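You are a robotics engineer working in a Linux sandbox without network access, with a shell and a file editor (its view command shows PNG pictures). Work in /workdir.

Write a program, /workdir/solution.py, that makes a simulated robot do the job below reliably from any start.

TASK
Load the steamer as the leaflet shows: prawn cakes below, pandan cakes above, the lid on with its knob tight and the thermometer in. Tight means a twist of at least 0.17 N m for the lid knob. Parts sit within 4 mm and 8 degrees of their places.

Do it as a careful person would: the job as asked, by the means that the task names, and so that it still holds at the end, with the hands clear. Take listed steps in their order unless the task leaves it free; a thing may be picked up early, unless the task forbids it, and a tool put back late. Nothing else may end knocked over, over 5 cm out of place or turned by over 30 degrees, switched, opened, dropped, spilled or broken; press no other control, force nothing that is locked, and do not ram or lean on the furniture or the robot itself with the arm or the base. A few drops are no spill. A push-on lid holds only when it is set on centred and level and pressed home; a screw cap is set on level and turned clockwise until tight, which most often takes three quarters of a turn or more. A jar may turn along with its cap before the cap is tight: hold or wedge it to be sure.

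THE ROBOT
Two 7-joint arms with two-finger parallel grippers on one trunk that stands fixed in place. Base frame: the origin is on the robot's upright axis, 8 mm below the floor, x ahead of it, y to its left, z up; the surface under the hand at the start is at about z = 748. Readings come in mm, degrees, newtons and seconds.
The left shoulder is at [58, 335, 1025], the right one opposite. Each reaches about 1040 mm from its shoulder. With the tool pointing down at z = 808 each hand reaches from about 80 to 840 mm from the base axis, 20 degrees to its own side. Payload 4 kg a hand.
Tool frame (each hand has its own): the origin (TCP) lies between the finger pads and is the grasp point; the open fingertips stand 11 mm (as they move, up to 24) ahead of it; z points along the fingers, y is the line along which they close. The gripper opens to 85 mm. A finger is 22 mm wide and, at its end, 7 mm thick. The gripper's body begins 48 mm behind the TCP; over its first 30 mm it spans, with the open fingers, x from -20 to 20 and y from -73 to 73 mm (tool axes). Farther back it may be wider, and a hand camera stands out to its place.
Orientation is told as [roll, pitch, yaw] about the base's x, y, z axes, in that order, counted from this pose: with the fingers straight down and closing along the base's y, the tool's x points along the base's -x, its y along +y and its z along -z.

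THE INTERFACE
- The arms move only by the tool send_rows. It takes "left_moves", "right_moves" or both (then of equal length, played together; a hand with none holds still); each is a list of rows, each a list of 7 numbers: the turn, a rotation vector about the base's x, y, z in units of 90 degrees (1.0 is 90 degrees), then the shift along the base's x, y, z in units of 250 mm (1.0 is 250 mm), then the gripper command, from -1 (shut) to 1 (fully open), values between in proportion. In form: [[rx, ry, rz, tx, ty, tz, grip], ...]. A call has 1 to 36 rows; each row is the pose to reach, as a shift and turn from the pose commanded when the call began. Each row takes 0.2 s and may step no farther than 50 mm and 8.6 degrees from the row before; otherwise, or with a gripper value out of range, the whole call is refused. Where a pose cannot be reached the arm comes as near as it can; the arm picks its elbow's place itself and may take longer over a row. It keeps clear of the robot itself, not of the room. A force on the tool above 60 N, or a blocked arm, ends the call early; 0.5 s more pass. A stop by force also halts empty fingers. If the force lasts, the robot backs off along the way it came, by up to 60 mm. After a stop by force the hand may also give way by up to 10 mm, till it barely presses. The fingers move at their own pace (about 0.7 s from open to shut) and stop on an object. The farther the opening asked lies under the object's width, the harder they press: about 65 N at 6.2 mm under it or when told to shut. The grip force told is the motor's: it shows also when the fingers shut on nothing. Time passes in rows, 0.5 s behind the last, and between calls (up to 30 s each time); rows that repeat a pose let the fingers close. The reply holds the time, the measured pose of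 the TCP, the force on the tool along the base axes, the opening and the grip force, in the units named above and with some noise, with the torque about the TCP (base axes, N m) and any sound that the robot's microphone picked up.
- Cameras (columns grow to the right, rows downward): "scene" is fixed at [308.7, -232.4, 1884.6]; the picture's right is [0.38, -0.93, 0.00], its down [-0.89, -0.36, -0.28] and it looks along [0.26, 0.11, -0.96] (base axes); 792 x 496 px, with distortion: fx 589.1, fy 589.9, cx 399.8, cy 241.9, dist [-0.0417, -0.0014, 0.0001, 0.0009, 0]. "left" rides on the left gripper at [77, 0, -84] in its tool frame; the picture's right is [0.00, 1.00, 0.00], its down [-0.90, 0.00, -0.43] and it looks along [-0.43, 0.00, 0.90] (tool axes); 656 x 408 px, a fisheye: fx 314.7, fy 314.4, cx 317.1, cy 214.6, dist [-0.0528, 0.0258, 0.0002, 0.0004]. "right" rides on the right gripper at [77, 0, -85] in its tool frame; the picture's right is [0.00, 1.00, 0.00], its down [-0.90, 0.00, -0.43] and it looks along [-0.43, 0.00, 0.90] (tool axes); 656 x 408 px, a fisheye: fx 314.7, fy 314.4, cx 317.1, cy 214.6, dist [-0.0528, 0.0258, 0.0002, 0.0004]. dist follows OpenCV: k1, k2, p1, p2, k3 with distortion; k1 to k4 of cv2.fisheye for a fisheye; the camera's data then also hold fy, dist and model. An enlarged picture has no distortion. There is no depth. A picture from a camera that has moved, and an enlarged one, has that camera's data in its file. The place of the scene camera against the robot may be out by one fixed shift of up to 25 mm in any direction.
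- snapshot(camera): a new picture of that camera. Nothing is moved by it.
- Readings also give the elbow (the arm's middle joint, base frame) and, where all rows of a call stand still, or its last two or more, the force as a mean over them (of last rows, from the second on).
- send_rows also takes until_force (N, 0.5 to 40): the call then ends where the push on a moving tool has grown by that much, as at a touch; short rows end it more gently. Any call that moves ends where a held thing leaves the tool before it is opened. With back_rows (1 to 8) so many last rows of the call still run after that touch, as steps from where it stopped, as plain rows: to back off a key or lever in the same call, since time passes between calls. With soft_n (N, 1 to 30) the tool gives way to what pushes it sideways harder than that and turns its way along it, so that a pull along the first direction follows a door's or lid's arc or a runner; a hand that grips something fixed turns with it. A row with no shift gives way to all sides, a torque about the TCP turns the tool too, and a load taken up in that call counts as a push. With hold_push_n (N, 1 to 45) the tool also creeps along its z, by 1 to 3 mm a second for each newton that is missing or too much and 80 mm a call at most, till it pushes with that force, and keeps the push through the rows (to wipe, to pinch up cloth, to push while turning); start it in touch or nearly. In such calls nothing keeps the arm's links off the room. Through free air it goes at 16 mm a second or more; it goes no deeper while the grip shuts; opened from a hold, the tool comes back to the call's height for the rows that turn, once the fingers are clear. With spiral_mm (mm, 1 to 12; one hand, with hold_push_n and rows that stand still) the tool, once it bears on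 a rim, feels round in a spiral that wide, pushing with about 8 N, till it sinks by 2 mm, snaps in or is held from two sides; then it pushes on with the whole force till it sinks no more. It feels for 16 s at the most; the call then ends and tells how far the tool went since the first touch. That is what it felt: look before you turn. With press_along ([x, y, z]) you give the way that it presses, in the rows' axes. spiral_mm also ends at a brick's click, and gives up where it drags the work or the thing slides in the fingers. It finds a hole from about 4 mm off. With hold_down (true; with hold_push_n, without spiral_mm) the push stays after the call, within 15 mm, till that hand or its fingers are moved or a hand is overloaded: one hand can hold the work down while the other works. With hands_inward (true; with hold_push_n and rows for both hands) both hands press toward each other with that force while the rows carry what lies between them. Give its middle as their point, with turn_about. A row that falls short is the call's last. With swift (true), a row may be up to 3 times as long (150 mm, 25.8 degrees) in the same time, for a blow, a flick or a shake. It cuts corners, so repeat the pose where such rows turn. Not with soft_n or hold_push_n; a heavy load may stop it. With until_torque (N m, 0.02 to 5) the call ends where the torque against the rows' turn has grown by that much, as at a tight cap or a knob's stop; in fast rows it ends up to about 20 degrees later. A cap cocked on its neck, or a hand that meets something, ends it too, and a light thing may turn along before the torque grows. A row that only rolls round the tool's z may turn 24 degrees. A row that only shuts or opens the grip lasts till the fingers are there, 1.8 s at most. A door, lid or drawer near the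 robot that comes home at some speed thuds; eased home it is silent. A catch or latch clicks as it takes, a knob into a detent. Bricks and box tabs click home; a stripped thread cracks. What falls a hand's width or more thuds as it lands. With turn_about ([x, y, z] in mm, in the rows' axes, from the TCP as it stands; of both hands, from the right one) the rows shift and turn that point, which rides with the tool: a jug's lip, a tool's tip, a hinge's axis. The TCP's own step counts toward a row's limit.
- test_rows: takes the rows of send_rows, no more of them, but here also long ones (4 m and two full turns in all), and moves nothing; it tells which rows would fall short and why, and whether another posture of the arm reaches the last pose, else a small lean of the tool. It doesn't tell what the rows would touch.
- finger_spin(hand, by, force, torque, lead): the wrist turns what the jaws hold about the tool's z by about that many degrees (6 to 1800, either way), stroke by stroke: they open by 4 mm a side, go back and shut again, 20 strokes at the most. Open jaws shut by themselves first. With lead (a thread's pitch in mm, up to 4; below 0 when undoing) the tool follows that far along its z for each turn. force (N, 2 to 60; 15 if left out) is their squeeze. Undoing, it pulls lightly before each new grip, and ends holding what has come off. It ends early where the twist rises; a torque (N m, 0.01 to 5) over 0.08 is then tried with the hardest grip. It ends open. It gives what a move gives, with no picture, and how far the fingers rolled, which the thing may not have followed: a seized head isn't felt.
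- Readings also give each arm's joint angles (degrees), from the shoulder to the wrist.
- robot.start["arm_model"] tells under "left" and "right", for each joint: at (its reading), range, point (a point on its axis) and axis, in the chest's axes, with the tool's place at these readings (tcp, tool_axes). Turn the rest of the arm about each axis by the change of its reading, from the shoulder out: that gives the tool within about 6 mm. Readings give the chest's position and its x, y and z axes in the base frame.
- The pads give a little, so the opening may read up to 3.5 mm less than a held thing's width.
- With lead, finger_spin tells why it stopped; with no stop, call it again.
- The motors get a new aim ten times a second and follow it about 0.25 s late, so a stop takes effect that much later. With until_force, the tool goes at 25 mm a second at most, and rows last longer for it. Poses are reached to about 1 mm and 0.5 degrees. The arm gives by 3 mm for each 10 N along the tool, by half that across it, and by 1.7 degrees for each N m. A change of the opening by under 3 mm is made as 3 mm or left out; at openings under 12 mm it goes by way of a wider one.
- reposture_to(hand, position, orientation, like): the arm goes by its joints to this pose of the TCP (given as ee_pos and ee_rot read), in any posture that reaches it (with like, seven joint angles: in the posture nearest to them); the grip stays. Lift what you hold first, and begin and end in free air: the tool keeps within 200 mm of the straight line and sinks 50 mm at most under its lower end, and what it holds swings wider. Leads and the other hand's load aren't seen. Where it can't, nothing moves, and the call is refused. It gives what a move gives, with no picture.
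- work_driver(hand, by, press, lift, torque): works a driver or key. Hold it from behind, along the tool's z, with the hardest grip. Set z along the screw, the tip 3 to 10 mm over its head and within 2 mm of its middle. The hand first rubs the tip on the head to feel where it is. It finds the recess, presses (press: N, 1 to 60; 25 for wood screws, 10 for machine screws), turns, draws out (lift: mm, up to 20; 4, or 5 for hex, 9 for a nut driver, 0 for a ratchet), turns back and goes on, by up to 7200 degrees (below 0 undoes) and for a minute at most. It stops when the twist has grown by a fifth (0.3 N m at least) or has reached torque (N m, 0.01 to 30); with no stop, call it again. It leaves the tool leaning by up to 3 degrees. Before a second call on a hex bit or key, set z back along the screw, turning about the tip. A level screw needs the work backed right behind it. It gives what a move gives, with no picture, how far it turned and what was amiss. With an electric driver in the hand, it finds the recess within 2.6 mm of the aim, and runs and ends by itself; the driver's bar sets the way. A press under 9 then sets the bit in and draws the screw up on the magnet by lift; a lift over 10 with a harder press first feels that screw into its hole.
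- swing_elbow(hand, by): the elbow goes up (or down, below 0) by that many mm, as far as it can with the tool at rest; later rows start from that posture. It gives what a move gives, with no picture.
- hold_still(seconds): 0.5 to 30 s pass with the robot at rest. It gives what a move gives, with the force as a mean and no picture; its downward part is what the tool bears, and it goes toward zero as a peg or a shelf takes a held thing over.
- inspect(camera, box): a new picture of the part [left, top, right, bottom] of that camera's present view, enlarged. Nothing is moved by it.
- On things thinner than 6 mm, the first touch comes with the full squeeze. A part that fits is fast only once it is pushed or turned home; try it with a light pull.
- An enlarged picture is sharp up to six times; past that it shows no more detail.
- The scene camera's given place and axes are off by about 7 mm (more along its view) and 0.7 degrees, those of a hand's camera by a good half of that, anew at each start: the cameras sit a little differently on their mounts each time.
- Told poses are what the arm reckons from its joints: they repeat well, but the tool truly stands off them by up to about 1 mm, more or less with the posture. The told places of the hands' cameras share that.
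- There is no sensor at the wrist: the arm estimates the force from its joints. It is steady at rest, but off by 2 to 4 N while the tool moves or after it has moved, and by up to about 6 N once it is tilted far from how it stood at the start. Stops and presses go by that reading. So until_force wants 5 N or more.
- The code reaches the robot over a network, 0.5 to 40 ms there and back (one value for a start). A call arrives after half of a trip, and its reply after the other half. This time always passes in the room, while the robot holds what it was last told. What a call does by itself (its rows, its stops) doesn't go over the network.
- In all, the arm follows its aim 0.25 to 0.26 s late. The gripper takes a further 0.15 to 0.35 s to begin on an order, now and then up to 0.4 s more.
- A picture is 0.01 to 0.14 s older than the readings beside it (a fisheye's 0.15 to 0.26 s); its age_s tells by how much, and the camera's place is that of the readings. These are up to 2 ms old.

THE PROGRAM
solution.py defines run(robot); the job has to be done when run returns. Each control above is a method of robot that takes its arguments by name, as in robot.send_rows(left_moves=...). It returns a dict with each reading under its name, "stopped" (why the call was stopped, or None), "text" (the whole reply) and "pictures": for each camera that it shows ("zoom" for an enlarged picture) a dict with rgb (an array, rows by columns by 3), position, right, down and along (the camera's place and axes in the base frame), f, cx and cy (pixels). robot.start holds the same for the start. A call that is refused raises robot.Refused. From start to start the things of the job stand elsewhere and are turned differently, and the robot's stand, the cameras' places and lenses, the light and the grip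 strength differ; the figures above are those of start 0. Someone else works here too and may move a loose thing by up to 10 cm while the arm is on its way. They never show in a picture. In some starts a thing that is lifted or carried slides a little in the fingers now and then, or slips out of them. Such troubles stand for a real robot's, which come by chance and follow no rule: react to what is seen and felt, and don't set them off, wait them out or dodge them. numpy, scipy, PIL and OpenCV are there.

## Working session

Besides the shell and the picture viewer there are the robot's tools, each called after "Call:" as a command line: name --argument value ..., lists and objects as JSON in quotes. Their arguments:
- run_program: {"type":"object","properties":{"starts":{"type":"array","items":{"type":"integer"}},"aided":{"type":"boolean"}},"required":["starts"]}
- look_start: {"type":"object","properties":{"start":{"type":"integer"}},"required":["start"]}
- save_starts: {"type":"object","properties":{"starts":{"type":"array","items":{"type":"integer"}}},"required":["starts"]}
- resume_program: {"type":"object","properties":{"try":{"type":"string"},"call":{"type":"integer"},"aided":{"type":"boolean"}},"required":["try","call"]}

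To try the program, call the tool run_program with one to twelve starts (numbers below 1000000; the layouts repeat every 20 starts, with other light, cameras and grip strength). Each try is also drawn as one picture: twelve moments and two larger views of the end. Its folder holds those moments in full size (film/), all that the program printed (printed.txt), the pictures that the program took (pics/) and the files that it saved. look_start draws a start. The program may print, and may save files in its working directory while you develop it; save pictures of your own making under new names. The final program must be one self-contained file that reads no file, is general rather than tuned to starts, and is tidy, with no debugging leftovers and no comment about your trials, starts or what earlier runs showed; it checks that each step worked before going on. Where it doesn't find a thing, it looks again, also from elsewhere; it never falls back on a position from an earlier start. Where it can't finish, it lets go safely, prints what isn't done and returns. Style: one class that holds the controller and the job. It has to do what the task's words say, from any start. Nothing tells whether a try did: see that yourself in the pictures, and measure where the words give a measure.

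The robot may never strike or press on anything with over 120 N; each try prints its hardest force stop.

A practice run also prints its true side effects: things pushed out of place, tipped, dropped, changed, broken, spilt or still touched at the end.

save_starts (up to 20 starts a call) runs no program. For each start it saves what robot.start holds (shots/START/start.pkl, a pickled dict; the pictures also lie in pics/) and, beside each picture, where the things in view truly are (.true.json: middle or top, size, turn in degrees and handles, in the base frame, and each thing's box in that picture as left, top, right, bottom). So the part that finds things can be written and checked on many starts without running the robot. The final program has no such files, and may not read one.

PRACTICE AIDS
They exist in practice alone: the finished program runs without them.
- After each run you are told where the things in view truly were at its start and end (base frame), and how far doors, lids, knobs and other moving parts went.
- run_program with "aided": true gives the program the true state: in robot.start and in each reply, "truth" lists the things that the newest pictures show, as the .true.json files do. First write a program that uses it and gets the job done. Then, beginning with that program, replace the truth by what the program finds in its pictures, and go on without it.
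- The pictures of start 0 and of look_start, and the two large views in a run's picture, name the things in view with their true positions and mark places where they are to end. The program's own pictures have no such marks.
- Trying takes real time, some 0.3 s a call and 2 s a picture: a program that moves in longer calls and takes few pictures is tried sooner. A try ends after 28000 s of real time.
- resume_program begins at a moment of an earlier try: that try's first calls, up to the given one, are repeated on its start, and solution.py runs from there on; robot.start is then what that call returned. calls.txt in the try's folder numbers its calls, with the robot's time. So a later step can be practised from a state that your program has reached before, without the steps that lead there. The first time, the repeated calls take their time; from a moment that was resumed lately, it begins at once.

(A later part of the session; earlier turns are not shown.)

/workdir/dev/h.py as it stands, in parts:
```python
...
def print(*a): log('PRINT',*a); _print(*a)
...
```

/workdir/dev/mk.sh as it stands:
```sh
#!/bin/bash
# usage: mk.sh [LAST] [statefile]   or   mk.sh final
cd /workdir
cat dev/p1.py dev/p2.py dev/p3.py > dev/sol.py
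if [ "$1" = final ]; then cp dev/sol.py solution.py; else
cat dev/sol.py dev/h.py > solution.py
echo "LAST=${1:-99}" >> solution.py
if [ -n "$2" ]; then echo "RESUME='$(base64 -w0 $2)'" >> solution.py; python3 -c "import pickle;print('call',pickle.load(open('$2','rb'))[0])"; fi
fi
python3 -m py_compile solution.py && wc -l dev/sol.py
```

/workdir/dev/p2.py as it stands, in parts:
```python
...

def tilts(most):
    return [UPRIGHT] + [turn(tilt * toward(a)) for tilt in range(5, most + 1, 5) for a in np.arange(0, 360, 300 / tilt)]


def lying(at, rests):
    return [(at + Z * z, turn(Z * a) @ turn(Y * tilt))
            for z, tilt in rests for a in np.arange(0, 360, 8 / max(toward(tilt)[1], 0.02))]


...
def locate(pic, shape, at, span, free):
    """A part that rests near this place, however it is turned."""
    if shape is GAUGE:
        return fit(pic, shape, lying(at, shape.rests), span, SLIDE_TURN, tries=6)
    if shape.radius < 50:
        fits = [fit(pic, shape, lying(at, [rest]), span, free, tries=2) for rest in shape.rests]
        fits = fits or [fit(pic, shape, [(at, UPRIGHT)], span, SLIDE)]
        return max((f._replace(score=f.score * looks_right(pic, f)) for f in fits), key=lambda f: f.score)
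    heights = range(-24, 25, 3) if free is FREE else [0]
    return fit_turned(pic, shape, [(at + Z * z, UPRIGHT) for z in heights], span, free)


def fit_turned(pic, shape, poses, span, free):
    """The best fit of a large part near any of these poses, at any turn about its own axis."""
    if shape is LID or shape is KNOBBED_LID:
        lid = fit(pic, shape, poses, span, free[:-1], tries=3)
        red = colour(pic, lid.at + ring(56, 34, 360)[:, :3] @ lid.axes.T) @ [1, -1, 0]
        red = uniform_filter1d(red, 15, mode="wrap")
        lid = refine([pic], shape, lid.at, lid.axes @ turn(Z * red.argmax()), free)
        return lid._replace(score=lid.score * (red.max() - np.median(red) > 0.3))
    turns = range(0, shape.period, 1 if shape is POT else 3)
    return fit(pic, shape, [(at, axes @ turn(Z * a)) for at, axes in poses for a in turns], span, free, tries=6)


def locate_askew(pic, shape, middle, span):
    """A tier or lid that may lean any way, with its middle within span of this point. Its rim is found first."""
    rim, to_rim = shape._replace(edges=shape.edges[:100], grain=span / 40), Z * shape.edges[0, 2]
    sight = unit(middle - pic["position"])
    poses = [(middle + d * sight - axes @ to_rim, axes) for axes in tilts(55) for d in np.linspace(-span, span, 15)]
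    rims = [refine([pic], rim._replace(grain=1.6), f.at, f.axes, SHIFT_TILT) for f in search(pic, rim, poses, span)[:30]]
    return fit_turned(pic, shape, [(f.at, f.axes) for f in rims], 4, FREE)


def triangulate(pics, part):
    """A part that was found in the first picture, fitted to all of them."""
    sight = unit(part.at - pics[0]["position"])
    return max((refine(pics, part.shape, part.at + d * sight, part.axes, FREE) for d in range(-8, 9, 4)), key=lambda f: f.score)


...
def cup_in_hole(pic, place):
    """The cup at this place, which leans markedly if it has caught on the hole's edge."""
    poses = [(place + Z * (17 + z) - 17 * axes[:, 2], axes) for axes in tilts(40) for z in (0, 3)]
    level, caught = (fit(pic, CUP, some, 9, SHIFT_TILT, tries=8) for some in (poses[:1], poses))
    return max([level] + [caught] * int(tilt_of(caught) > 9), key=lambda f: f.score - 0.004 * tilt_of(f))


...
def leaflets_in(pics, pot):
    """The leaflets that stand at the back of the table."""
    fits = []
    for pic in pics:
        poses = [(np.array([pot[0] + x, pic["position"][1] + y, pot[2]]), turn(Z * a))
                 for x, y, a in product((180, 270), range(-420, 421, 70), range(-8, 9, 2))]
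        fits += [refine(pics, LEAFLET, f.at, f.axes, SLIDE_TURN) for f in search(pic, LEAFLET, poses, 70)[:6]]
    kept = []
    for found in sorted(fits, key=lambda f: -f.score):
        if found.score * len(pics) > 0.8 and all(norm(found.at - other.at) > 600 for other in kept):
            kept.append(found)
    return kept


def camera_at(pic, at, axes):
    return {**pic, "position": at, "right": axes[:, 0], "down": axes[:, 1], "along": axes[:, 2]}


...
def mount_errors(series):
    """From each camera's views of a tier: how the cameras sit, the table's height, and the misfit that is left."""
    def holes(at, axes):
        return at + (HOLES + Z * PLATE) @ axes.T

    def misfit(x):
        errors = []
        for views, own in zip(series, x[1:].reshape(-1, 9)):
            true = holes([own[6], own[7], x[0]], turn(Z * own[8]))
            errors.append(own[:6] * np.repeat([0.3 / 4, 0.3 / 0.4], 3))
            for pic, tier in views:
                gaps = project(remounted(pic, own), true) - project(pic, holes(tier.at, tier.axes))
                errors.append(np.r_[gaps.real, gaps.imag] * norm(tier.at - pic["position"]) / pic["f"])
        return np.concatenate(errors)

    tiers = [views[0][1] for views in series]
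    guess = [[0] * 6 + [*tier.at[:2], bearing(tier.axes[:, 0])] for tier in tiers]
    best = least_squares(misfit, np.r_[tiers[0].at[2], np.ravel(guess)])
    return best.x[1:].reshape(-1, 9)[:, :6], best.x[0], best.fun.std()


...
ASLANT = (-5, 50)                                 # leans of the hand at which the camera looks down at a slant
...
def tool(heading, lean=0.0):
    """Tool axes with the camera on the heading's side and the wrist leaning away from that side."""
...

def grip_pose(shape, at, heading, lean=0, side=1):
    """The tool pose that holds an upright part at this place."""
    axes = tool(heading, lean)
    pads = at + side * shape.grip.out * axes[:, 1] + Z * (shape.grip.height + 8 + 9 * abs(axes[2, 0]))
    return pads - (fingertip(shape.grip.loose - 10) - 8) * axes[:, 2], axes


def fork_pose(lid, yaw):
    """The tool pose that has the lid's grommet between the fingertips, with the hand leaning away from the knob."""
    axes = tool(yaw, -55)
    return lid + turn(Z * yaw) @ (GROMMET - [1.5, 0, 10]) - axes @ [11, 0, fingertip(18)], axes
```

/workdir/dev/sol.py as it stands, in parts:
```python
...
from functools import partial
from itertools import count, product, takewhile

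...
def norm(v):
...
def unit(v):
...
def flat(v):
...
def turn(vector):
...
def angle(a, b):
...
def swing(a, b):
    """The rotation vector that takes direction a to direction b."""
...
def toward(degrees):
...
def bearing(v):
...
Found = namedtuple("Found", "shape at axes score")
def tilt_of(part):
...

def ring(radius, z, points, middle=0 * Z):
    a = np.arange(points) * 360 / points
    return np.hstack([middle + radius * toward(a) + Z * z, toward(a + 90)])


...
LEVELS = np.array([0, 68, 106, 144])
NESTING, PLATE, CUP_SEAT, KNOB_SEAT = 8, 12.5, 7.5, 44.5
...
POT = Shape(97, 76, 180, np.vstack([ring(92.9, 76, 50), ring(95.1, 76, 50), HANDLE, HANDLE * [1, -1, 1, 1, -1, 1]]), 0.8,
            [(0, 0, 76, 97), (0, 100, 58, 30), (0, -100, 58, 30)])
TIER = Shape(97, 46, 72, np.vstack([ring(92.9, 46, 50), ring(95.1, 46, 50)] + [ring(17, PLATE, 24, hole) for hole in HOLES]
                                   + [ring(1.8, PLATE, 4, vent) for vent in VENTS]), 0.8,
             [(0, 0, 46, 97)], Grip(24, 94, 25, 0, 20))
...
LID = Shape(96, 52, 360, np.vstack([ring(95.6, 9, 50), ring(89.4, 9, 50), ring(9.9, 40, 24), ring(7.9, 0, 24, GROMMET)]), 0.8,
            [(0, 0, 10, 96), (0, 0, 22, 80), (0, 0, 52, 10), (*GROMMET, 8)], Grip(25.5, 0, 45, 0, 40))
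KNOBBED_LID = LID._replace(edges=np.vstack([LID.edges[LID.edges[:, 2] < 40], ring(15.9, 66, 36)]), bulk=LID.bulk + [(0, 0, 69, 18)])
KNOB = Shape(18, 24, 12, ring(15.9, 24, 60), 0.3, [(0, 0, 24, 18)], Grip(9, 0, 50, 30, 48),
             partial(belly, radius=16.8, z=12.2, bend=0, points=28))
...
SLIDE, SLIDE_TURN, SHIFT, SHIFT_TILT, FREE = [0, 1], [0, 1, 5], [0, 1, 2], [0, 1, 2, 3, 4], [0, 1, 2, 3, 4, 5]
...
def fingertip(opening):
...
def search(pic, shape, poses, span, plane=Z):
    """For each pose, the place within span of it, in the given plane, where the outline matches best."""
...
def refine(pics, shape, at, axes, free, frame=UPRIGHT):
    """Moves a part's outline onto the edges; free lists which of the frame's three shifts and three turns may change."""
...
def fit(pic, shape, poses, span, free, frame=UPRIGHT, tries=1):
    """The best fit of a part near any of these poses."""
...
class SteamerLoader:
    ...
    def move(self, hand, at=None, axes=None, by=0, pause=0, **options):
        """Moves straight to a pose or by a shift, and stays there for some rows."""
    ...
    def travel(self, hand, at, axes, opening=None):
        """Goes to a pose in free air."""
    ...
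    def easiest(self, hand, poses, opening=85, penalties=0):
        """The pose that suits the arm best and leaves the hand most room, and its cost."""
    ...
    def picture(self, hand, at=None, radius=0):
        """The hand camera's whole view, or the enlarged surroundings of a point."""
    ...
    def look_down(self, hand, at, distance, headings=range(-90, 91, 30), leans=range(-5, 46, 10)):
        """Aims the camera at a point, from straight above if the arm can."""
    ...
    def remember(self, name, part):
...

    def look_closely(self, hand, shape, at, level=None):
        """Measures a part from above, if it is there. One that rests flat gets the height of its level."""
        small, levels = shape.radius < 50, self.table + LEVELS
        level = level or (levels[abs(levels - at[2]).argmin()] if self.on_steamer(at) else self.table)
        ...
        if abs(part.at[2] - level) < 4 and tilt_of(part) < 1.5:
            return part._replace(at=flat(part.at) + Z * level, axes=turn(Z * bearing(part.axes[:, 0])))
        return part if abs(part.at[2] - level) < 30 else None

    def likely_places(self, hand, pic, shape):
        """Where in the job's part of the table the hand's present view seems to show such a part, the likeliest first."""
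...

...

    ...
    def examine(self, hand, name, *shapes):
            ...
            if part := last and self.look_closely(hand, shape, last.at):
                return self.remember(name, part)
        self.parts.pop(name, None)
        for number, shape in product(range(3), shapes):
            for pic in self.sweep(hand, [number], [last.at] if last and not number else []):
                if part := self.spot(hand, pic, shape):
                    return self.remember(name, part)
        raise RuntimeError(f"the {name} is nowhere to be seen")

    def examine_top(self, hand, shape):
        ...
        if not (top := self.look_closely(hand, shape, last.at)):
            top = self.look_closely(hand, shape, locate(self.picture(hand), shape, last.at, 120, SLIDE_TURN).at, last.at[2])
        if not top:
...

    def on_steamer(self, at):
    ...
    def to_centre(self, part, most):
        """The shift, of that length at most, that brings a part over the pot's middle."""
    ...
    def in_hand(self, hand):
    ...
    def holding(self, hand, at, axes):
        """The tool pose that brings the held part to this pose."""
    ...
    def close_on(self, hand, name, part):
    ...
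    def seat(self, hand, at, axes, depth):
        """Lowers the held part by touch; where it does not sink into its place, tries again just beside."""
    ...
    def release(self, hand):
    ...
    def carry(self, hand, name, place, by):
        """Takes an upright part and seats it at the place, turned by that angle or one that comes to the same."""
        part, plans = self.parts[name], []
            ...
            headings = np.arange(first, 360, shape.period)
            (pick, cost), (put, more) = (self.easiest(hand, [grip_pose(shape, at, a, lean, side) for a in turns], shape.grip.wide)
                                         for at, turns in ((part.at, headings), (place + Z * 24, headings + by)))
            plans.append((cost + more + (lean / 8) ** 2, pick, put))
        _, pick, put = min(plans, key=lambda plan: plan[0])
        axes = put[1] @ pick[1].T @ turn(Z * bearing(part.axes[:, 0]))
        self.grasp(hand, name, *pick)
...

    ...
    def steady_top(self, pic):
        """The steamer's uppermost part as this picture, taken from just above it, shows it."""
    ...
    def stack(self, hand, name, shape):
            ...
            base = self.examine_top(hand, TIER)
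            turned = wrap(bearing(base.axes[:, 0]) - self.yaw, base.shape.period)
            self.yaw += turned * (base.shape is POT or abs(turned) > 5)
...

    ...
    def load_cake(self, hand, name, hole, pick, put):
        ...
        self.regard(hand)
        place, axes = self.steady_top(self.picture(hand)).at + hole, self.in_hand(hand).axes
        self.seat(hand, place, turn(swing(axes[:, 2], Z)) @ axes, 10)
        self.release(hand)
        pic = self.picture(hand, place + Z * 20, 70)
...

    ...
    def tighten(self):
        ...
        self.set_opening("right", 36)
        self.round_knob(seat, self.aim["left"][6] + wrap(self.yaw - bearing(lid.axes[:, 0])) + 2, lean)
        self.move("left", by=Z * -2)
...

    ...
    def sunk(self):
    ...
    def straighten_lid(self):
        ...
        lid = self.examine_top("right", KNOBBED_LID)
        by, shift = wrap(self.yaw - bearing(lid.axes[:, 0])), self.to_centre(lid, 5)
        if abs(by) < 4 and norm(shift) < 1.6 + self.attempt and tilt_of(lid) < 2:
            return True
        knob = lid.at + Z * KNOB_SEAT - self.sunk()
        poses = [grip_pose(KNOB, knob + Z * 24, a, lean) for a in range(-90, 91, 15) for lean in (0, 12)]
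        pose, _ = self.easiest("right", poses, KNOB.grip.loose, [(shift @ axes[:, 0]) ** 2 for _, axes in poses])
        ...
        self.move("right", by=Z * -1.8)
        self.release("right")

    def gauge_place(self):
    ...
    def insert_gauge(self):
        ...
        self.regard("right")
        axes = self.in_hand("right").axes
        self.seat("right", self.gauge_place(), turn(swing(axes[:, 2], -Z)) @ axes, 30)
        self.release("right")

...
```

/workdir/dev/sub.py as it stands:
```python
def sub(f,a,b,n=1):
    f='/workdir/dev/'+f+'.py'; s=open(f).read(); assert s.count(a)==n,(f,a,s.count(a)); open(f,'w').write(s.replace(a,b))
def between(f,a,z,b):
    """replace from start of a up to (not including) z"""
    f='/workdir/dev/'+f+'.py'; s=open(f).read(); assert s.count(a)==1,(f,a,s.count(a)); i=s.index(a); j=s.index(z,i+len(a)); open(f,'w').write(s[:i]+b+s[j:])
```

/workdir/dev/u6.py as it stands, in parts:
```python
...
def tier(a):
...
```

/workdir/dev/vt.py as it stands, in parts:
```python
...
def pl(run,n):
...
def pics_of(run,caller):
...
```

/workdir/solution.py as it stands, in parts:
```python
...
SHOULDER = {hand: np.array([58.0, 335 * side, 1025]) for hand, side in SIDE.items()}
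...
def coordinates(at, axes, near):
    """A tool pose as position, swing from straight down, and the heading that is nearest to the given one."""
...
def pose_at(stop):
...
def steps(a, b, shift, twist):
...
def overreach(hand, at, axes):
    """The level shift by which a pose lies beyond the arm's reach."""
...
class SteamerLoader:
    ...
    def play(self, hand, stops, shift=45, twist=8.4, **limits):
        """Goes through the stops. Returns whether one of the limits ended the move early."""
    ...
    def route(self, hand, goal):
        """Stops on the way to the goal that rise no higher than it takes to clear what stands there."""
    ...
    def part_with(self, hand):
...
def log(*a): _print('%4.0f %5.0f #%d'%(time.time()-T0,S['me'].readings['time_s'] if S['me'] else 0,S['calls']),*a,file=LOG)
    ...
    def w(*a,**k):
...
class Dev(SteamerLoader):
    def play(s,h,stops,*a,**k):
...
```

View /workdir/pics/a.png

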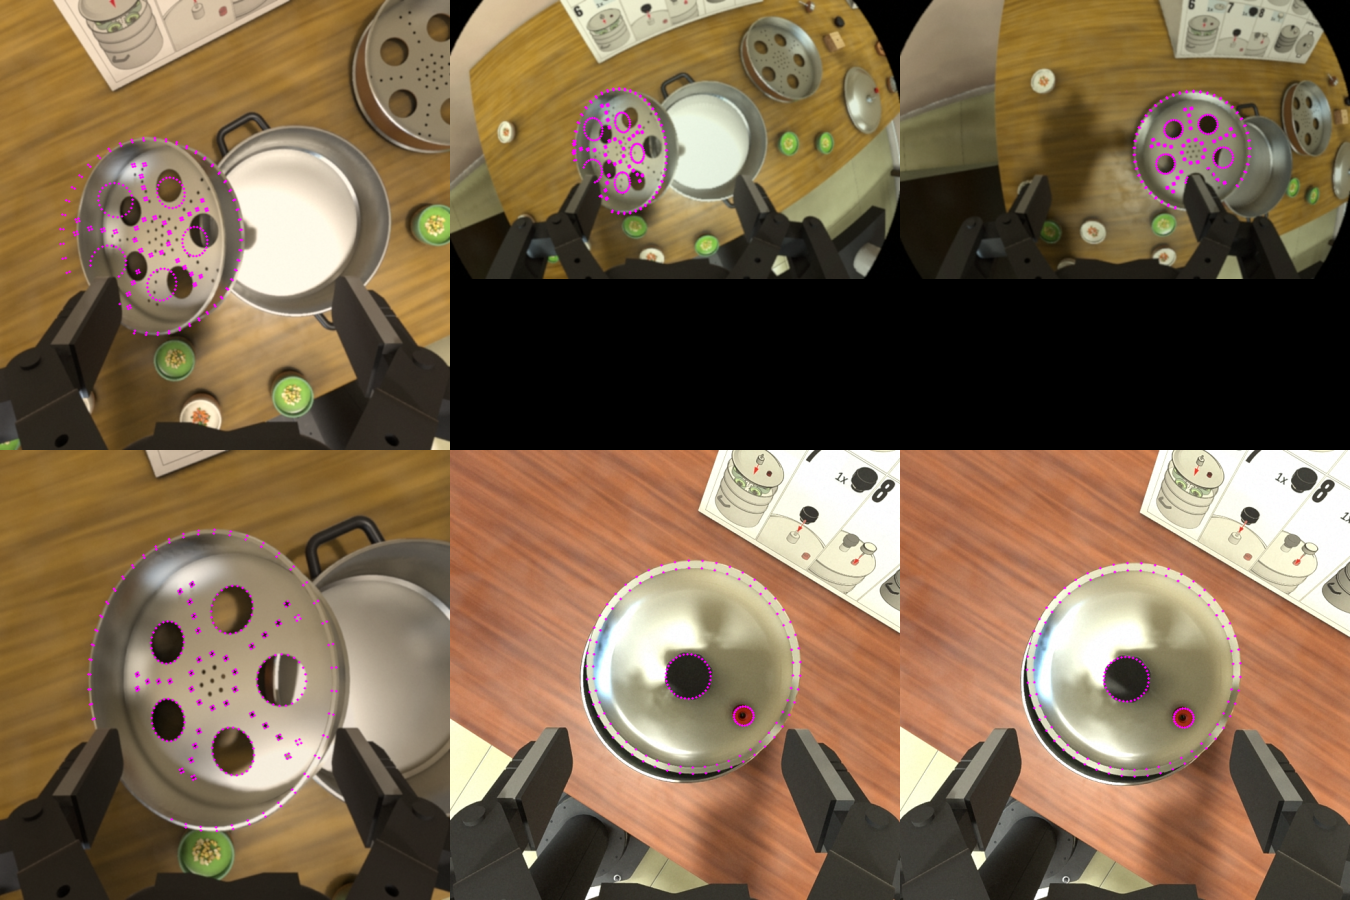

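```bash
cd /workdir/dev; export OMP_NUM_THREADS=1 OPENBLAS_NUM_THREADS=1; cat > v7.py <<'E'
from vt import *
def distinct(fs,apart,n):
    kept=[]
    for f in fs:
        if len(kept)<n and all(norm(flat(f.at-g.at))+angle(f.axes[:,2],g.axes[:,2])>apart for g in kept): kept.append(f)
    return kept
def la(pic, shape, middle, span, grain):
    rim, to_rim = shape._replace(edges=shape.edges[:100], grain=grain), Z * shape.edges[0, 2]
    sight = unit(middle - pic["position"])
    poses = [(middle + d * sight - axes @ to_rim, axes) for axes in tilts(55) for d in np.linspace(-span, span, 15)]
    rims = [refine([pic], rim._replace(grain=1.6), f.at, f.axes, SHIFT_TILT) for f in distinct(search(pic, rim, poses, span),14,60)]
    print([k for k,f in enumerate(rims) if norm(f.at+f.axes[:,2]*23-[635,184,796])<6 and abs(tilt_of(f)-30)<3],end=' ')
    return fit_turned(pic, shape, [(f.at, f.axes) for f in rims], 4, FREE)
r='057_start416'; ims=[]
for g in (2.7,1.6):
  for n,span in ((25,110),(26,110),(27,110),(28,30),(25,30)):
    p=pl(r,n); t=time.time(); f=la(p,TIER,np.array([613,113,p['table']+90.]) if span>50 else np.array([630,190,810.]),span,g)
    print(g,n,f.at+f.axes[:,2]*23,'%.1f %.2f %.0fs'%(tilt_of(f),f.score,time.time()-t))
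E
python3 v7.py
```

```text
[] 2.7 25 [639.7  175.96 775.43] 37.1 0.30 10s
[] 2.7 26 [632.62 173.39 780.25] 46.9 0.41 11s
[] 2.7 27 [636.27 184.95 798.18] 30.0 0.83 5s
[1] 2.7 28 [634.75 184.72 797.02] 29.8 0.92 3s
[0, 4, 17] 2.7 25 [634.56 184.42 796.48] 29.7 0.94 3s
[] 1.6 25 [637.86 186.06 777.28] 26.1 0.40 29s
[] 1.6 26 [631.3  173.7  781.67] 46.2 0.42 28s
[] 1.6 27 [636.61 185.23 799.22] 29.9 0.82 12s
[0, 4, 10] 1.6 28 [634.74 184.72 797.02] 29.9 0.92 3s
[0, 29, 30, 35] 1.6 25 [634.56 184.42 796.48] 29.7 0.94 4s
```

```bash
cd /workdir/dev; export OMP_NUM_THREADS=1 OPENBLAS_NUM_THREADS=1; cat > ed.py <<'E'
from sub import *
between('p2','def locate_askew','def triangulate','''def distinct(fits, apart):
    """The fits, best first, without those that repeat a better one."""
    kept = []
    for fit_ in sorted(fits, key=lambda f: -f.score):
        if all(norm(flat(fit_.at - f.at)) + angle(fit_.axes[:, 2], f.axes[:, 2]) > apart for f in kept):
            kept.append(fit_)
            yield fit_


def locate_askew(pic, shape, middles):
    """A tier or lid that may lean any way. Its rim is sought first, near these points."""
    rim, to_rim = shape._replace(edges=shape.edges[:100:2], grain=2.7), Z * shape.edges[0, 2]
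    poses = [(middle - axes @ to_rim, axes) for middle, axes in product(middles, tilts(64, 8))]
    rims = islice(distinct(search(pic, rim, poses, 45), 14), 60)
    rims = [refine([pic], rim._replace(grain=1.6), f.at, f.axes, SHIFT_TILT) for f in rims]
    return fit_turned(pic, shape, [(f.at, f.axes) for f in rims] or poses[:1], 4, FREE)


'''.replace('fit_.','found.').replace('fit_ ','found ').replace('(fit_)','(found)').replace('fit_\n','found\n'))
between('p2','def tilts(most)','def lying','''def tilts(most, step):
    """Axes that lean toward all sides, about that step apart."""
    return [UPRIGHT] + [turn(tilt * toward(a))
                        for tilt in range(step, most + 1, step) for a in np.arange(0, 360, 60 * step / tilt)]


''')
sub('p2','tilts(40)','tilts(40, 5)')
between('p2','''    kept = []
    for found in sorted(fits, key=lambda f: -f.score):
        if found.score * len''','def camera_at','''    return distinct([f for f in fits if f.score * len(pics) > 0.8], 600)


''')
sub('p1','import count, product','import count, islice, product')
sub('p1','''def ring(radius''','''def levelled(axes, up=Z):
    return turn(swing(axes[:, 2], up)) @ axes


def yaw_of(part):
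    return bearing(levelled(part.axes)[:, 0])


def ring(radius''')
between('p2','def grip_pose','def fork_pose','''def grip_pose(shape, at, heading, lean=0, side=1, up=Z):
    """The tool pose that holds a part which stands at this place, its axis pointing that way."""
    axes, tilt = tool(heading, lean), turn(swing(Z, up))
    pads = side * shape.grip.out * axes[:, 1] + Z * (shape.grip.height + 8 + 9 * abs(axes[2, 0]))
    return at + tilt @ (pads - (fingertip(shape.grip.loose - 10) - 8) * axes[:, 2]), tilt @ axes


''')
between('p3','    def look_closely','    def likely_places','''    def nearest_level(self, at):
        return flat(at) + Z * min(self.table + LEVELS, key=lambda z: abs(z - at[2]))

    def look_closely(self, hand, shape, at):
        """Measures a part from above, if it is there."""
        return (self.look_at_large if shape.radius > 50 else self.look_at_small)(hand, shape, at)

    def look_at_small(self, hand, shape, at):
        """A second, slanting view tells the part from things of another height."""
        at = self.nearest_level(at) if self.on_steamer(at) else flat(at) + Z * self.table
        middle = at + Z * shape.height / 2
        self.look_down(hand, middle, 230)
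        part = locate(self.picture(hand, middle, 60), shape, at, 25, FREE)
        if part.score < 0.45:
            return None
        self.look_down(hand, part.at, 230, leans=ASLANT)
        again = fit(self.picture(hand, part.at, 60), shape, [(part.at, part.axes)], 8, SLIDE_TURN)
        return part if again.score > 0.45 and norm(again.at - part.at) < 3 else None

    def look_at_large(self, hand, shape, at):
        """A part that rests flat gets the height of its level."""
        middle = at + Z * shape.height / 2
        self.look_down(hand, middle, 260)
        pic = self.picture(hand, middle, 145)
        part = locate(pic, shape, at, 25, SLIDE_TURN if shape is POT else FREE)
        if shape is not POT:
            askew = locate_askew(pic, shape, [middle + Z * z for z in range(-48, 49, 8)])
            part = askew if askew.score > part.score + 0.05 else part
        if part.score < 0.45 or abs(part.at[2] - at[2]) > 30:
            return None
        if norm(part.at - self.nearest_level(part.at)) < 4 and tilt_of(part) < 1.5:
            return part._replace(at=self.nearest_level(part.at), axes=levelled(part.axes))
        return part

    def look_around(self, hand, shape, at):
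        """Finds a tier or the lid where it has come down near this place, even if it leans on something."""
        at, offsets = flat(at) + Z * self.table, (0, 75, -75, 150, -150)
        self.look_down(hand, at, 430)
        part = locate_askew(self.picture(hand), shape, at + list(product(offsets, offsets, range(10, 180, 14))))
        if part.score > 0.3 and norm(part.at - self.parts[self.top].at) > 20:
            return self.look_at_large(hand, shape, part.at)

''')
sub('p3','''                return self.remember(name, part)
        self.parts.pop(name, None)
''','''                return self.remember(name, part)
        if last and shapes[0] in (TIER, LID) and "pot" in self.parts:
            if part := self.look_around(hand, last.shape, last.at):
                return self.remember(name, part)
        self.parts.pop(name, None)
'''.replace('shapes[0] in (TIER, LID)','(last.shape is TIER or last.shape is LID)'))
sub('p3','SLIDE_TURN).at, last.at[2])','SLIDE_TURN).at)')
sub('p3','''            (pick, cost), (put, more) = (self.easiest(hand, [grip_pose(shape, at, a, lean, side) for a in turns], shape.grip.wide)
                                         for at, turns in ((part.at, headings), (place + Z * 24, headings + by)))
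''','''            picks = [grip_pose(shape, part.at, a, lean, side, part.axes[:, 2]) for a in headings]
            puts = [grip_pose(shape, place + Z * 24, a + by, lean, side) for a in headings]
            (pick, cost), (put, more) = (self.easiest(hand, poses, shape.grip.wide) for poses in (picks, puts))
''')
sub('p3','put[1] @ pick[1].T @ turn(Z * bearing(part.axes[:, 0]))','put[1] @ pick[1].T @ part.axes')
sub('p3','"""Takes an upright part and seats it at the place,','"""Takes a part and seats it level at the place,')
sub('p3','bearing(base.axes[:, 0])','yaw_of(base)')
sub('p3','bearing(part.axes[:, 0])','yaw_of(part)')
sub('p3','bearing(lid.axes[:, 0])','yaw_of(lid)',3)
sub('p2','bearing(tier.axes[:, 0])','yaw_of(tier)')
sub('p3','''        place, axes = self.steady_top(self.picture(hand)).at + hole, self.in_hand(hand).axes
        self.seat(hand, place, turn(swing(axes[:, 2], Z)) @ axes, 10)
''','''        place = self.steady_top(self.picture(hand)).at + hole
        self.seat(hand, place, levelled(self.in_hand(hand).axes), 10)
''')
sub('p3','''        axes = self.in_hand("right").axes
        self.seat("right", self.gauge_place(), turn(swing(axes[:, 2], -Z)) @ axes, 30)
''','''        self.seat("right", self.gauge_place(), levelled(self.in_hand("right").axes, -Z), 30)
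''')
between('p3','        knob = lid.at + Z * KNOB_SEAT - self.sunk()\n','        self.release("right")','''        up, rise = lid.axes[:, 2], Z * 2 * max(0, tilt_of(lid) - 1)
        knob = Found(KNOB, lid.at + lid.axes @ (Z * KNOB_SEAT - self.sunk()), lid.axes, 1)
        place = self.nearest_level(lid.at) + shift + Z * KNOB_SEAT - self.sunk()
        poses = [grip_pose(KNOB, knob.at + 24 * up, a, lean, up=up) for a in range(-90, 91, 15) for lean in (0, 12)]
        pose, _ = self.easiest("right", poses, KNOB.grip.loose, [(shift @ axes[:, 0]) ** 2 for _, axes in poses])
        self.travel("right", *pose, KNOB.grip.loose)
        self.move("right", by=-24 * up, until_force=10)
        self.close_on("right", "knob", knob)
        self.move("right", by=Z * 3 + rise, shift=1.5)
        for beyond in (rise if rise.any() else self.to_centre(lid, 3.4) / 2, 0):
            self.move("right", *self.holding("right", place + beyond + Z * 3, turn(Z * self.yaw)), shift=1, twist=2)
        self.move("right", by=Z * -1.8)
''')
sub('p3','self.to_centre(lid, 5)','self.to_centre(lid, 5 + 3 * tilt_of(lid))')
E
python3 ed.py; ./mk.sh; cat > v6.py <<'E'
from vt import *
r='057_start416'; ims=[]; o=(0,75,-75,150,-150)
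for n in (25,26,27,29):
    p=pl(r,n); t=time.time(); f=locate_askew(p,TIER,np.array([613,113,p['table']])+list(product(o,o,range(10,180,14))))
    print(n,f.at+f.axes[:,2]*23,'%.1f %.2f %.0fs'%(tilt_of(f),f.score,time.time()-t))
for n in (25,28):
    p=pl(r,n); t=time.time(); f=locate_askew(p,TIER,[np.array([632,172,800.+z]) for z in range(-48,49,8)])
    print(n,f.at+f.axes[:,2]*23,'%.1f %.2f %.0fs'%(tilt_of(f),f.score,time.time()-t))
for r in('057_start400','057_start411'):
  for n in pics_of(r,'look_closely')[::3]:
    p=pl(r,n); T=[t for t in p['truth'] if t['name']=='steamer lid' and t['centre'][2]>900]
    if T and n>135:
        t=time.time(); f=locate_askew(p,KNOBBED_LID,[np.array(T[0]['centre'])+Z*z for z in range(-48,49,8)]); g=locate(p,KNOBBED_LID,np.array(T[0]['centre'])-Z*26.,25,FREE)
        print(r,n,f.at+f.axes[:,2]*26,'%.1f %.2f'%(tilt_of(f),f.score),'| old',g.at+g.axes[:,2]*26,'%.1f %.2f %.0fs'%(tilt_of(g),g.score,time.time()-t),T[0]['centre'],T[0]['tilt'])
E
python3 v6.py
```

```text
1522 dev/sol.py
25 [634.58 184.41 796.58] 29.8 0.94 17s
26 [635.22 184.31 796.81] 29.2 0.83 22s
27 [636.37 184.73 798.17] 29.5 0.83 20s
29 [809.31 170.81 702.35] 63.8 0.37 16s
25 [634.56 184.42 796.48] 29.8 0.94 2s
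28 [634.74 184.72 797.02] 29.9 0.92 2s
057_start400 142 [639.41 -21.84 917.43] 2.6 0.72 | old [640.19 -23.79 917.34] 0.3 0.88 1s [640.0, -23.0, 918.0] 0
057_start400 147 [648.88 -29.67 920.67] 6.2 0.92 | old [653.56 -31.54 920.28] 1.3 0.78 1s [648.0, -29.0, 921.0] 7
057_start400 150 [649.96 -16.79 927.42] 13.9 0.00 | old [644.9  -28.54 920.45] 0.3 0.69 1s [647.0, -28.0, 921.0] 6
057_start400 154 [648.09 -28.34 920.6 ] 5.1 0.90 | old [650.29 -28.73 920.16] 2.6 0.74 1s [647.0, -28.0, 921.0] 6
057_start400 158 [647.73 -29.73 929.44] 3.5 0.68 | old [644.79 -28.6  919.9 ] 0.4 0.70 1s [647.0, -28.0, 921.0] 6
057_start400 162 [657.63 -27.99 920.14] 5.9 0.73 | old [651.34 -29.   919.56] 1.8 0.73 1s [647.0, -28.0, 921.0] 6
057_start400 165 [649.27 -17.75 927.42] 13.0 0.00 | old [652.31 -28.14 919.78] 0.4 0.71 1s [647.0, -28.0, 921.0] 6
057_start400 169 [649.74 -30.36 920.16] 4.2 0.69 | old [650.51 -28.61 919.78] 2.5 0.76 1s [647.0, -28.0, 921.0] 6
057_start400 173 [651.99 -39.57 927.15] 12.9 0.00 | old [644.82 -28.58 920.85] 0.2 0.68 1s [647.0, -28.0, 921.0] 6
057_start400 177 [648.44 -28.73 920.39] 5.2 0.90 | old [652.02 -28.28 919.84] 1.1 0.69 1s [647.0, -28.0, 921.0] 6
057_start400 180 [649.53 -28.65 938.39] 4.1 0.58 | old [652.51 -28.13 920.05] 0.2 0.70 1s [647.0, -28.0, 921.0] 6
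057_start400 184 [649.12 -19.69 927.37] 11.5 0.46 | old [650.62 -29.16 919.77] 2.7 0.75 1s [647.0, -28.0, 921.0] 6
057_start400 188 [649.66 -28.73 938.01] 4.0 0.58 | old [652.27 -28.35 919.78] 0.5 0.71 2s [647.0, -28.0, 921.0] 6
057_start400 192 [648.28 -28.65 920.88] 5.1 0.90 | old [650.32 -28.94 920.39] 2.8 0.75 2s [647.0, -28.0, 921.0] 6
057_start411 140 [500.78   1.85 912.11] 0.3 0.91 | old [500.78   1.85 912.11] 0.3 0.91 2s [500.0, 2.0, 912.0] 0
057_start411 143 [499.07   4.94 912.09] 0.3 0.90 | old [499.07   4.94 912.09] 0.3 0.90 1s [499.0, 5.0, 912.0] 0
057_start411 148 [499.37   5.63 911.6 ] 1.9 0.80 | old [499.91   4.89 911.55] 0.8 0.87 1s [500.0, 4.0, 912.0] 0
057_start411 153 [502.27   3.8  911.8 ] 0.3 0.90 | old [502.27   3.8  911.8 ] 0.3 0.90 1s [502.0, 4.0, 912.0] 0
057_start411 156 [498.99   4.5  911.95] 0.3 0.90 | old [498.98   4.5  911.95] 0.3 0.90 1s [499.0, 5.0, 912.0] 0
057_start411 161 [500.7    3.94 911.46] 0.7 0.87 | old [500.69   3.91 911.51] 0.7 0.87 1s [501.0, 3.0, 912.0] 0
057_start411 164 [499.82   3.46 911.83] 0.3 0.90 | old [499.82   3.46 911.83] 0.3 0.90 1s [500.0, 4.0, 912.0] 0
057_start411 169 [504.21   4.35 915.03] 4.2 0.88 | old [506.37   5.13 914.67] 1.6 0.82 1s [504.0, 4.0, 915.0] 4
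057_start411 174 [500.53  -1.41 912.07] 0.2 0.89 | old [500.53  -1.41 912.07] 0.2 0.89 1s [500.0, -1.0, 912.0] 0
057_start411 177 [500.14  -2.21 912.02] 0.3 0.90 | old [500.14  -2.21 912.02] 0.3 0.90 1s [500.0, -2.0, 912.0] 0
057_start411 182 [501.68  -0.14 912.07] 0.3 0.89 | old [501.68  -0.14 912.08] 0.3 0.89 1s [502.0, 0.0, 912.0] 0
057_start411 185 [500.26  -2.24 912.08] 0.3 0.90 | old [500.26  -2.24 912.08] 0.3 0.90 1s [500.0, -2.0, 912.0] 0
057_start411 190 [497.62  -0.62 912.11] 2.3 0.78 | old [498.26  -2.48 911.88] 0.3 0.89 1s [498.0, -2.0, 912.0] 0
057_start411 195 [505.82  -0.31 915.5 ] 4.6 0.80 | old [507.74  -1.49 915.27] 1.9 0.82 1s [506.0, -2.0, 915.0] 4
057_start411 198 [507.95  -2.24 915.11] 4.4 0.92 | old [510.91  -3.66 914.76] 0.6 0.71 1s [508.0, -2.0, 915.0] 5
```

```bash
cd /workdir/dev; export OMP_NUM_THREADS=1 OPENBLAS_NUM_THREADS=1; cat > ed.py <<'E'
from sub import *
sub('p2','''    heights = range(-24, 25, 3) if free is FREE else [0]
    return fit_turned(pic, shape, [(at + Z * z, UPRIGHT) for z in heights], span, free)
''','''    poses = [(at + Z * z, axes) for z in range(-24, 25, 3) for axes in tilts(0 if shape is TIER else 9, 3)]
    return fit_turned(pic, shape, poses if free is FREE else [(at, UPRIGHT)], span, free)
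''')
sub('p2','lid = fit(pic, shape, poses, span, free[:-1], tries=3)','lid = fit(pic, shape, poses, span, free[:-1], tries=12)')
sub('p2','''    rim, to_rim = shape._replace(edges=shape.edges[:100:2], grain=2.7), Z * shape.edges[0, 2]
''','''    concentric = np.isclose((shape.edges[:, :3] * shape.edges[:, 3:]).sum(1), 0)
    rim, to_rim = shape._replace(edges=shape.edges[concentric][::2], grain=2.7), Z * shape.edges[0, 2]
''')
E
python3 ed.py; ./mk.sh; python3 v6.py | cut -c1-130
```

```text
1523 dev/sol.py
25 [634.56 184.41 796.52] 29.8 0.94 18s
26 [635.22 184.3  796.92] 29.2 0.83 23s
27 [636.37 184.74 798.19] 29.5 0.83 21s
29 [807.39 200.57 656.49] 66.5 0.33 16s
25 [634.58 184.42 796.45] 29.8 0.94 2s
28 [634.74 184.72 797.02] 29.9 0.92 2s
057_start400 142 [640.18 -23.79 917.34] 0.3 0.88 | old [640.19 -23.79 917.34] 0.3 0.88 3s [640.0, -23.0, 918.0] 0
057_start400 147 [645.79 -28.95 920.13] 1.6 0.72 | old [648.88 -29.67 920.68] 6.2 0.92 3s [648.0, -29.0, 921.0] 7
057_start400 150 [647.55 -29.27 928.09] 2.9 0.70 | old [648.32 -28.34 920.17] 5.2 0.90 3s [647.0, -28.0, 921.0] 6
057_start400 154 [647.26 -29.19 928.49] 3.1 0.68 | old [648.1  -28.33 920.6 ] 5.1 0.90 3s [647.0, -28.0, 921.0] 6
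057_start400 158 [648.34 -28.26 919.94] 5.1 0.90 | old [648.33 -28.26 919.93] 5.2 0.90 3s [647.0, -28.0, 921.0] 6
057_start400 162 [648.21 -29.98 928.26] 4.4 0.66 | old [648.32 -28.52 920.08] 5.2 0.90 3s [647.0, -28.0, 921.0] 6
057_start400 165 [648.2  -28.41 920.36] 5.2 0.90 | old [648.2  -28.41 920.36] 5.2 0.90 3s [647.0, -28.0, 921.0] 6
057_start400 169 [648.3  -28.51 920.18] 5.1 0.89 | old [648.3  -28.5  920.18] 5.1 0.89 3s [647.0, -28.0, 921.0] 6
057_start400 173 [650.37 -30.87 924.81] 8.3 0.57 | old [648.28 -28.44 920.38] 5.2 0.90 3s [647.0, -28.0, 921.0] 6
057_start400 177 [646.93 -28.18 925.66] 2.4 0.69 | old [648.44 -28.74 920.39] 5.2 0.90 3s [647.0, -28.0, 921.0] 6
057_start400 180 [649.88 -24.48 920.63] 5.6 0.67 | old [648.12 -28.3  920.67] 5.2 0.90 3s [647.0, -28.0, 921.0] 6
057_start400 184 [647.22 -29.78 920.59] 6.8 0.73 | old [648.46 -28.69 920.14] 5.2 0.89 3s [647.0, -28.0, 921.0] 6
057_start400 188 [647.52 -29.4  928.12] 3.2 0.69 | old [648.3  -28.42 920.35] 5.2 0.89 3s [647.0, -28.0, 921.0] 6
057_start400 192 [648.28 -28.65 920.88] 5.1 0.90 | old [648.28 -28.65 920.88] 5.1 0.90 3s [647.0, -28.0, 921.0] 6
057_start411 140 [500.78   1.85 912.11] 0.3 0.91 | old [500.78   1.85 912.11] 0.3 0.91 3s [500.0, 2.0, 912.0] 0
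057_start411 143 [499.07   4.94 912.09] 0.3 0.90 | old [499.07   4.94 912.09] 0.3 0.90 3s [499.0, 5.0, 912.0] 0
057_start411 148 [499.91   4.89 911.54] 0.8 0.87 | old [499.91   4.89 911.55] 0.8 0.87 3s [500.0, 4.0, 912.0] 0
057_start411 153 [502.27   3.8  911.8 ] 0.3 0.90 | old [502.27   3.8  911.8 ] 0.3 0.90 3s [502.0, 4.0, 912.0] 0
057_start411 156 [498.98   4.5  911.95] 0.3 0.90 | old [498.98   4.5  911.95] 0.3 0.90 3s [499.0, 5.0, 912.0] 0
057_start411 161 [500.69   3.89 911.51] 0.7 0.87 | old [500.69   3.91 911.51] 0.7 0.87 3s [501.0, 3.0, 912.0] 0
057_start411 164 [499.82   3.46 911.83] 0.3 0.90 | old [499.82   3.46 911.83] 0.3 0.90 3s [500.0, 4.0, 912.0] 0
057_start411 169 [504.21   4.35 915.02] 4.2 0.88 | old [504.21   4.35 915.03] 4.2 0.88 3s [504.0, 4.0, 915.0] 4
057_start411 174 [500.53  -1.41 912.07] 0.2 0.89 | old [500.53  -1.41 912.07] 0.2 0.89 3s [500.0, -1.0, 912.0] 0
057_start411 177 [500.14  -2.21 912.02] 0.3 0.90 | old [500.14  -2.21 912.02] 0.3 0.90 3s [500.0, -2.0, 912.0] 0
057_start411 182 [501.67  -0.14 912.08] 0.3 0.89 | old [501.68  -0.14 912.08] 0.3 0.89 3s [502.0, 0.0, 912.0] 0
057_start411 185 [500.26  -2.24 912.09] 0.3 0.90 | old [500.26  -2.24 912.08] 0.3 0.90 3s [500.0, -2.0, 912.0] 0
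057_start411 190 [498.26  -2.48 911.89] 0.3 0.89 | old [498.26  -2.48 911.88] 0.3 0.89 3s [498.0, -2.0, 912.0] 0
057_start411 195 [504.69  -3.27 924.42] 2.1 0.62 | old [505.93  -2.08 915.3 ] 3.8 0.90 3s [506.0, -2.0, 915.0] 4
057_start411 198 [508.15  -1.05 922.86] 3.1 0.73 | old [507.95  -2.24 915.09] 4.4 0.92 3s [508.0, -2.0, 915.0] 5
```

```bash
cd /workdir/dev; export OMP_NUM_THREADS=1 OPENBLAS_NUM_THREADS=1; cat > ed.py <<'E'
from sub import *
sub('p2','''    poses = [(at + Z * z, axes) for z in range(-24, 25, 3) for axes in tilts(0 if shape is TIER else 9, 3)]
    return fit_turned(pic, shape, poses if free is FREE else [(at, UPRIGHT)], span, free)
''','''    heights = range(-24, 25, 3) if free is FREE else [0]
    return fit_turned(pic, shape, [(at + Z * z, UPRIGHT) for z in heights], span, free)
''')
sub('p2','lid = fit(pic, shape, poses, span, free[:-1], tries=12)','''poses = [(at, tilt @ axes) for at, axes in poses for tilt in tilts(9 * (free is FREE), 3)]
        lid = fit(pic, shape, poses, span, free[:-1], tries=12)''')
E
python3 ed.py; cat > x8.py <<'E'

_travel=Dev.travel; RNG=np.random.default_rng(); DROPS={}
def travel(s,h,at,axes,opening=None):
    k=S.get('step')
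    if h in s.held and sys._getframe(1).f_code.co_name=='carry' and s.parts[s.held[h][0]].shape.radius>50 and not DROPS.get(k):
        DROPS[k]=1; goal=coordinates(at-overreach(h,at,axes),axes,bearing(at-SHOULDER[h])); way=s.route(h,goal)
        way=[r for a,b in zip([s.aim[h],*way],way) for r in steps(a,b,8,8)]
        d=RNG.choice([RNG.uniform(3,25),RNG.uniform(25,220),RNG.uniform(25,220),RNG.uniform(90,220)]); off=s.held[h][1]
        D=[norm(flat(w[:3]+pose_at(w)[1]@off-s.parts['pot'].at)) for w in way]; n=int(np.argmin(abs(np.array(D)-d)))
        s.play(h,way[n%4:n+1:4]); log('DROP',s.held[h][0],'d %.0f'%D[n]); _print('drop at %.0f'%D[n])
        s.opening[h]=s.parts[s.held[h][0]].shape.grip.wide; s.play(h,[way[n]]*2+way[n:n+10:3]); s.part_with(h); raise RuntimeError('dropped')
    return _travel(s,h,at,axes,opening)
Dev.travel=travel
E
./mk.sh 8; cat x8.py >> ../solution.py; python3 v6.py | cut -c1-130 | sed -n 7,14p
```

```text
1524 dev/sol.py
057_start400 142 [640.19 -23.79 917.34] 0.3 0.88 | old [640.19 -23.79 917.34] 0.3 0.88 4s [640.0, -23.0, 918.0] 0
057_start400 147 [648.88 -29.67 920.67] 6.2 0.92 | old [648.88 -29.67 920.68] 6.2 0.92 4s [648.0, -29.0, 921.0] 7
057_start400 150 [648.32 -28.34 920.15] 5.2 0.90 | old [648.32 -28.34 920.17] 5.2 0.90 4s [647.0, -28.0, 921.0] 6
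057_start400 154 [647.37 -29.37 928.71] 3.3 0.69 | old [648.1  -28.33 920.6 ] 5.1 0.90 4s [647.0, -28.0, 921.0] 6
057_start400 158 [648.34 -28.24 919.94] 5.2 0.90 | old [648.33 -28.26 919.93] 5.2 0.90 4s [647.0, -28.0, 921.0] 6
057_start400 162 [648.32 -28.52 920.08] 5.2 0.90 | old [648.32 -28.52 920.08] 5.2 0.90 4s [647.0, -28.0, 921.0] 6
057_start400 165 [648.19 -28.35 920.37] 5.2 0.90 | old [648.2  -28.41 920.36] 5.2 0.90 4s [647.0, -28.0, 921.0] 6
057_start400 169 [648.25 -28.24 920.24] 5.2 0.90 | old [648.3  -28.5  920.18] 5.1 0.89 4s [647.0, -28.0, 921.0] 6
```

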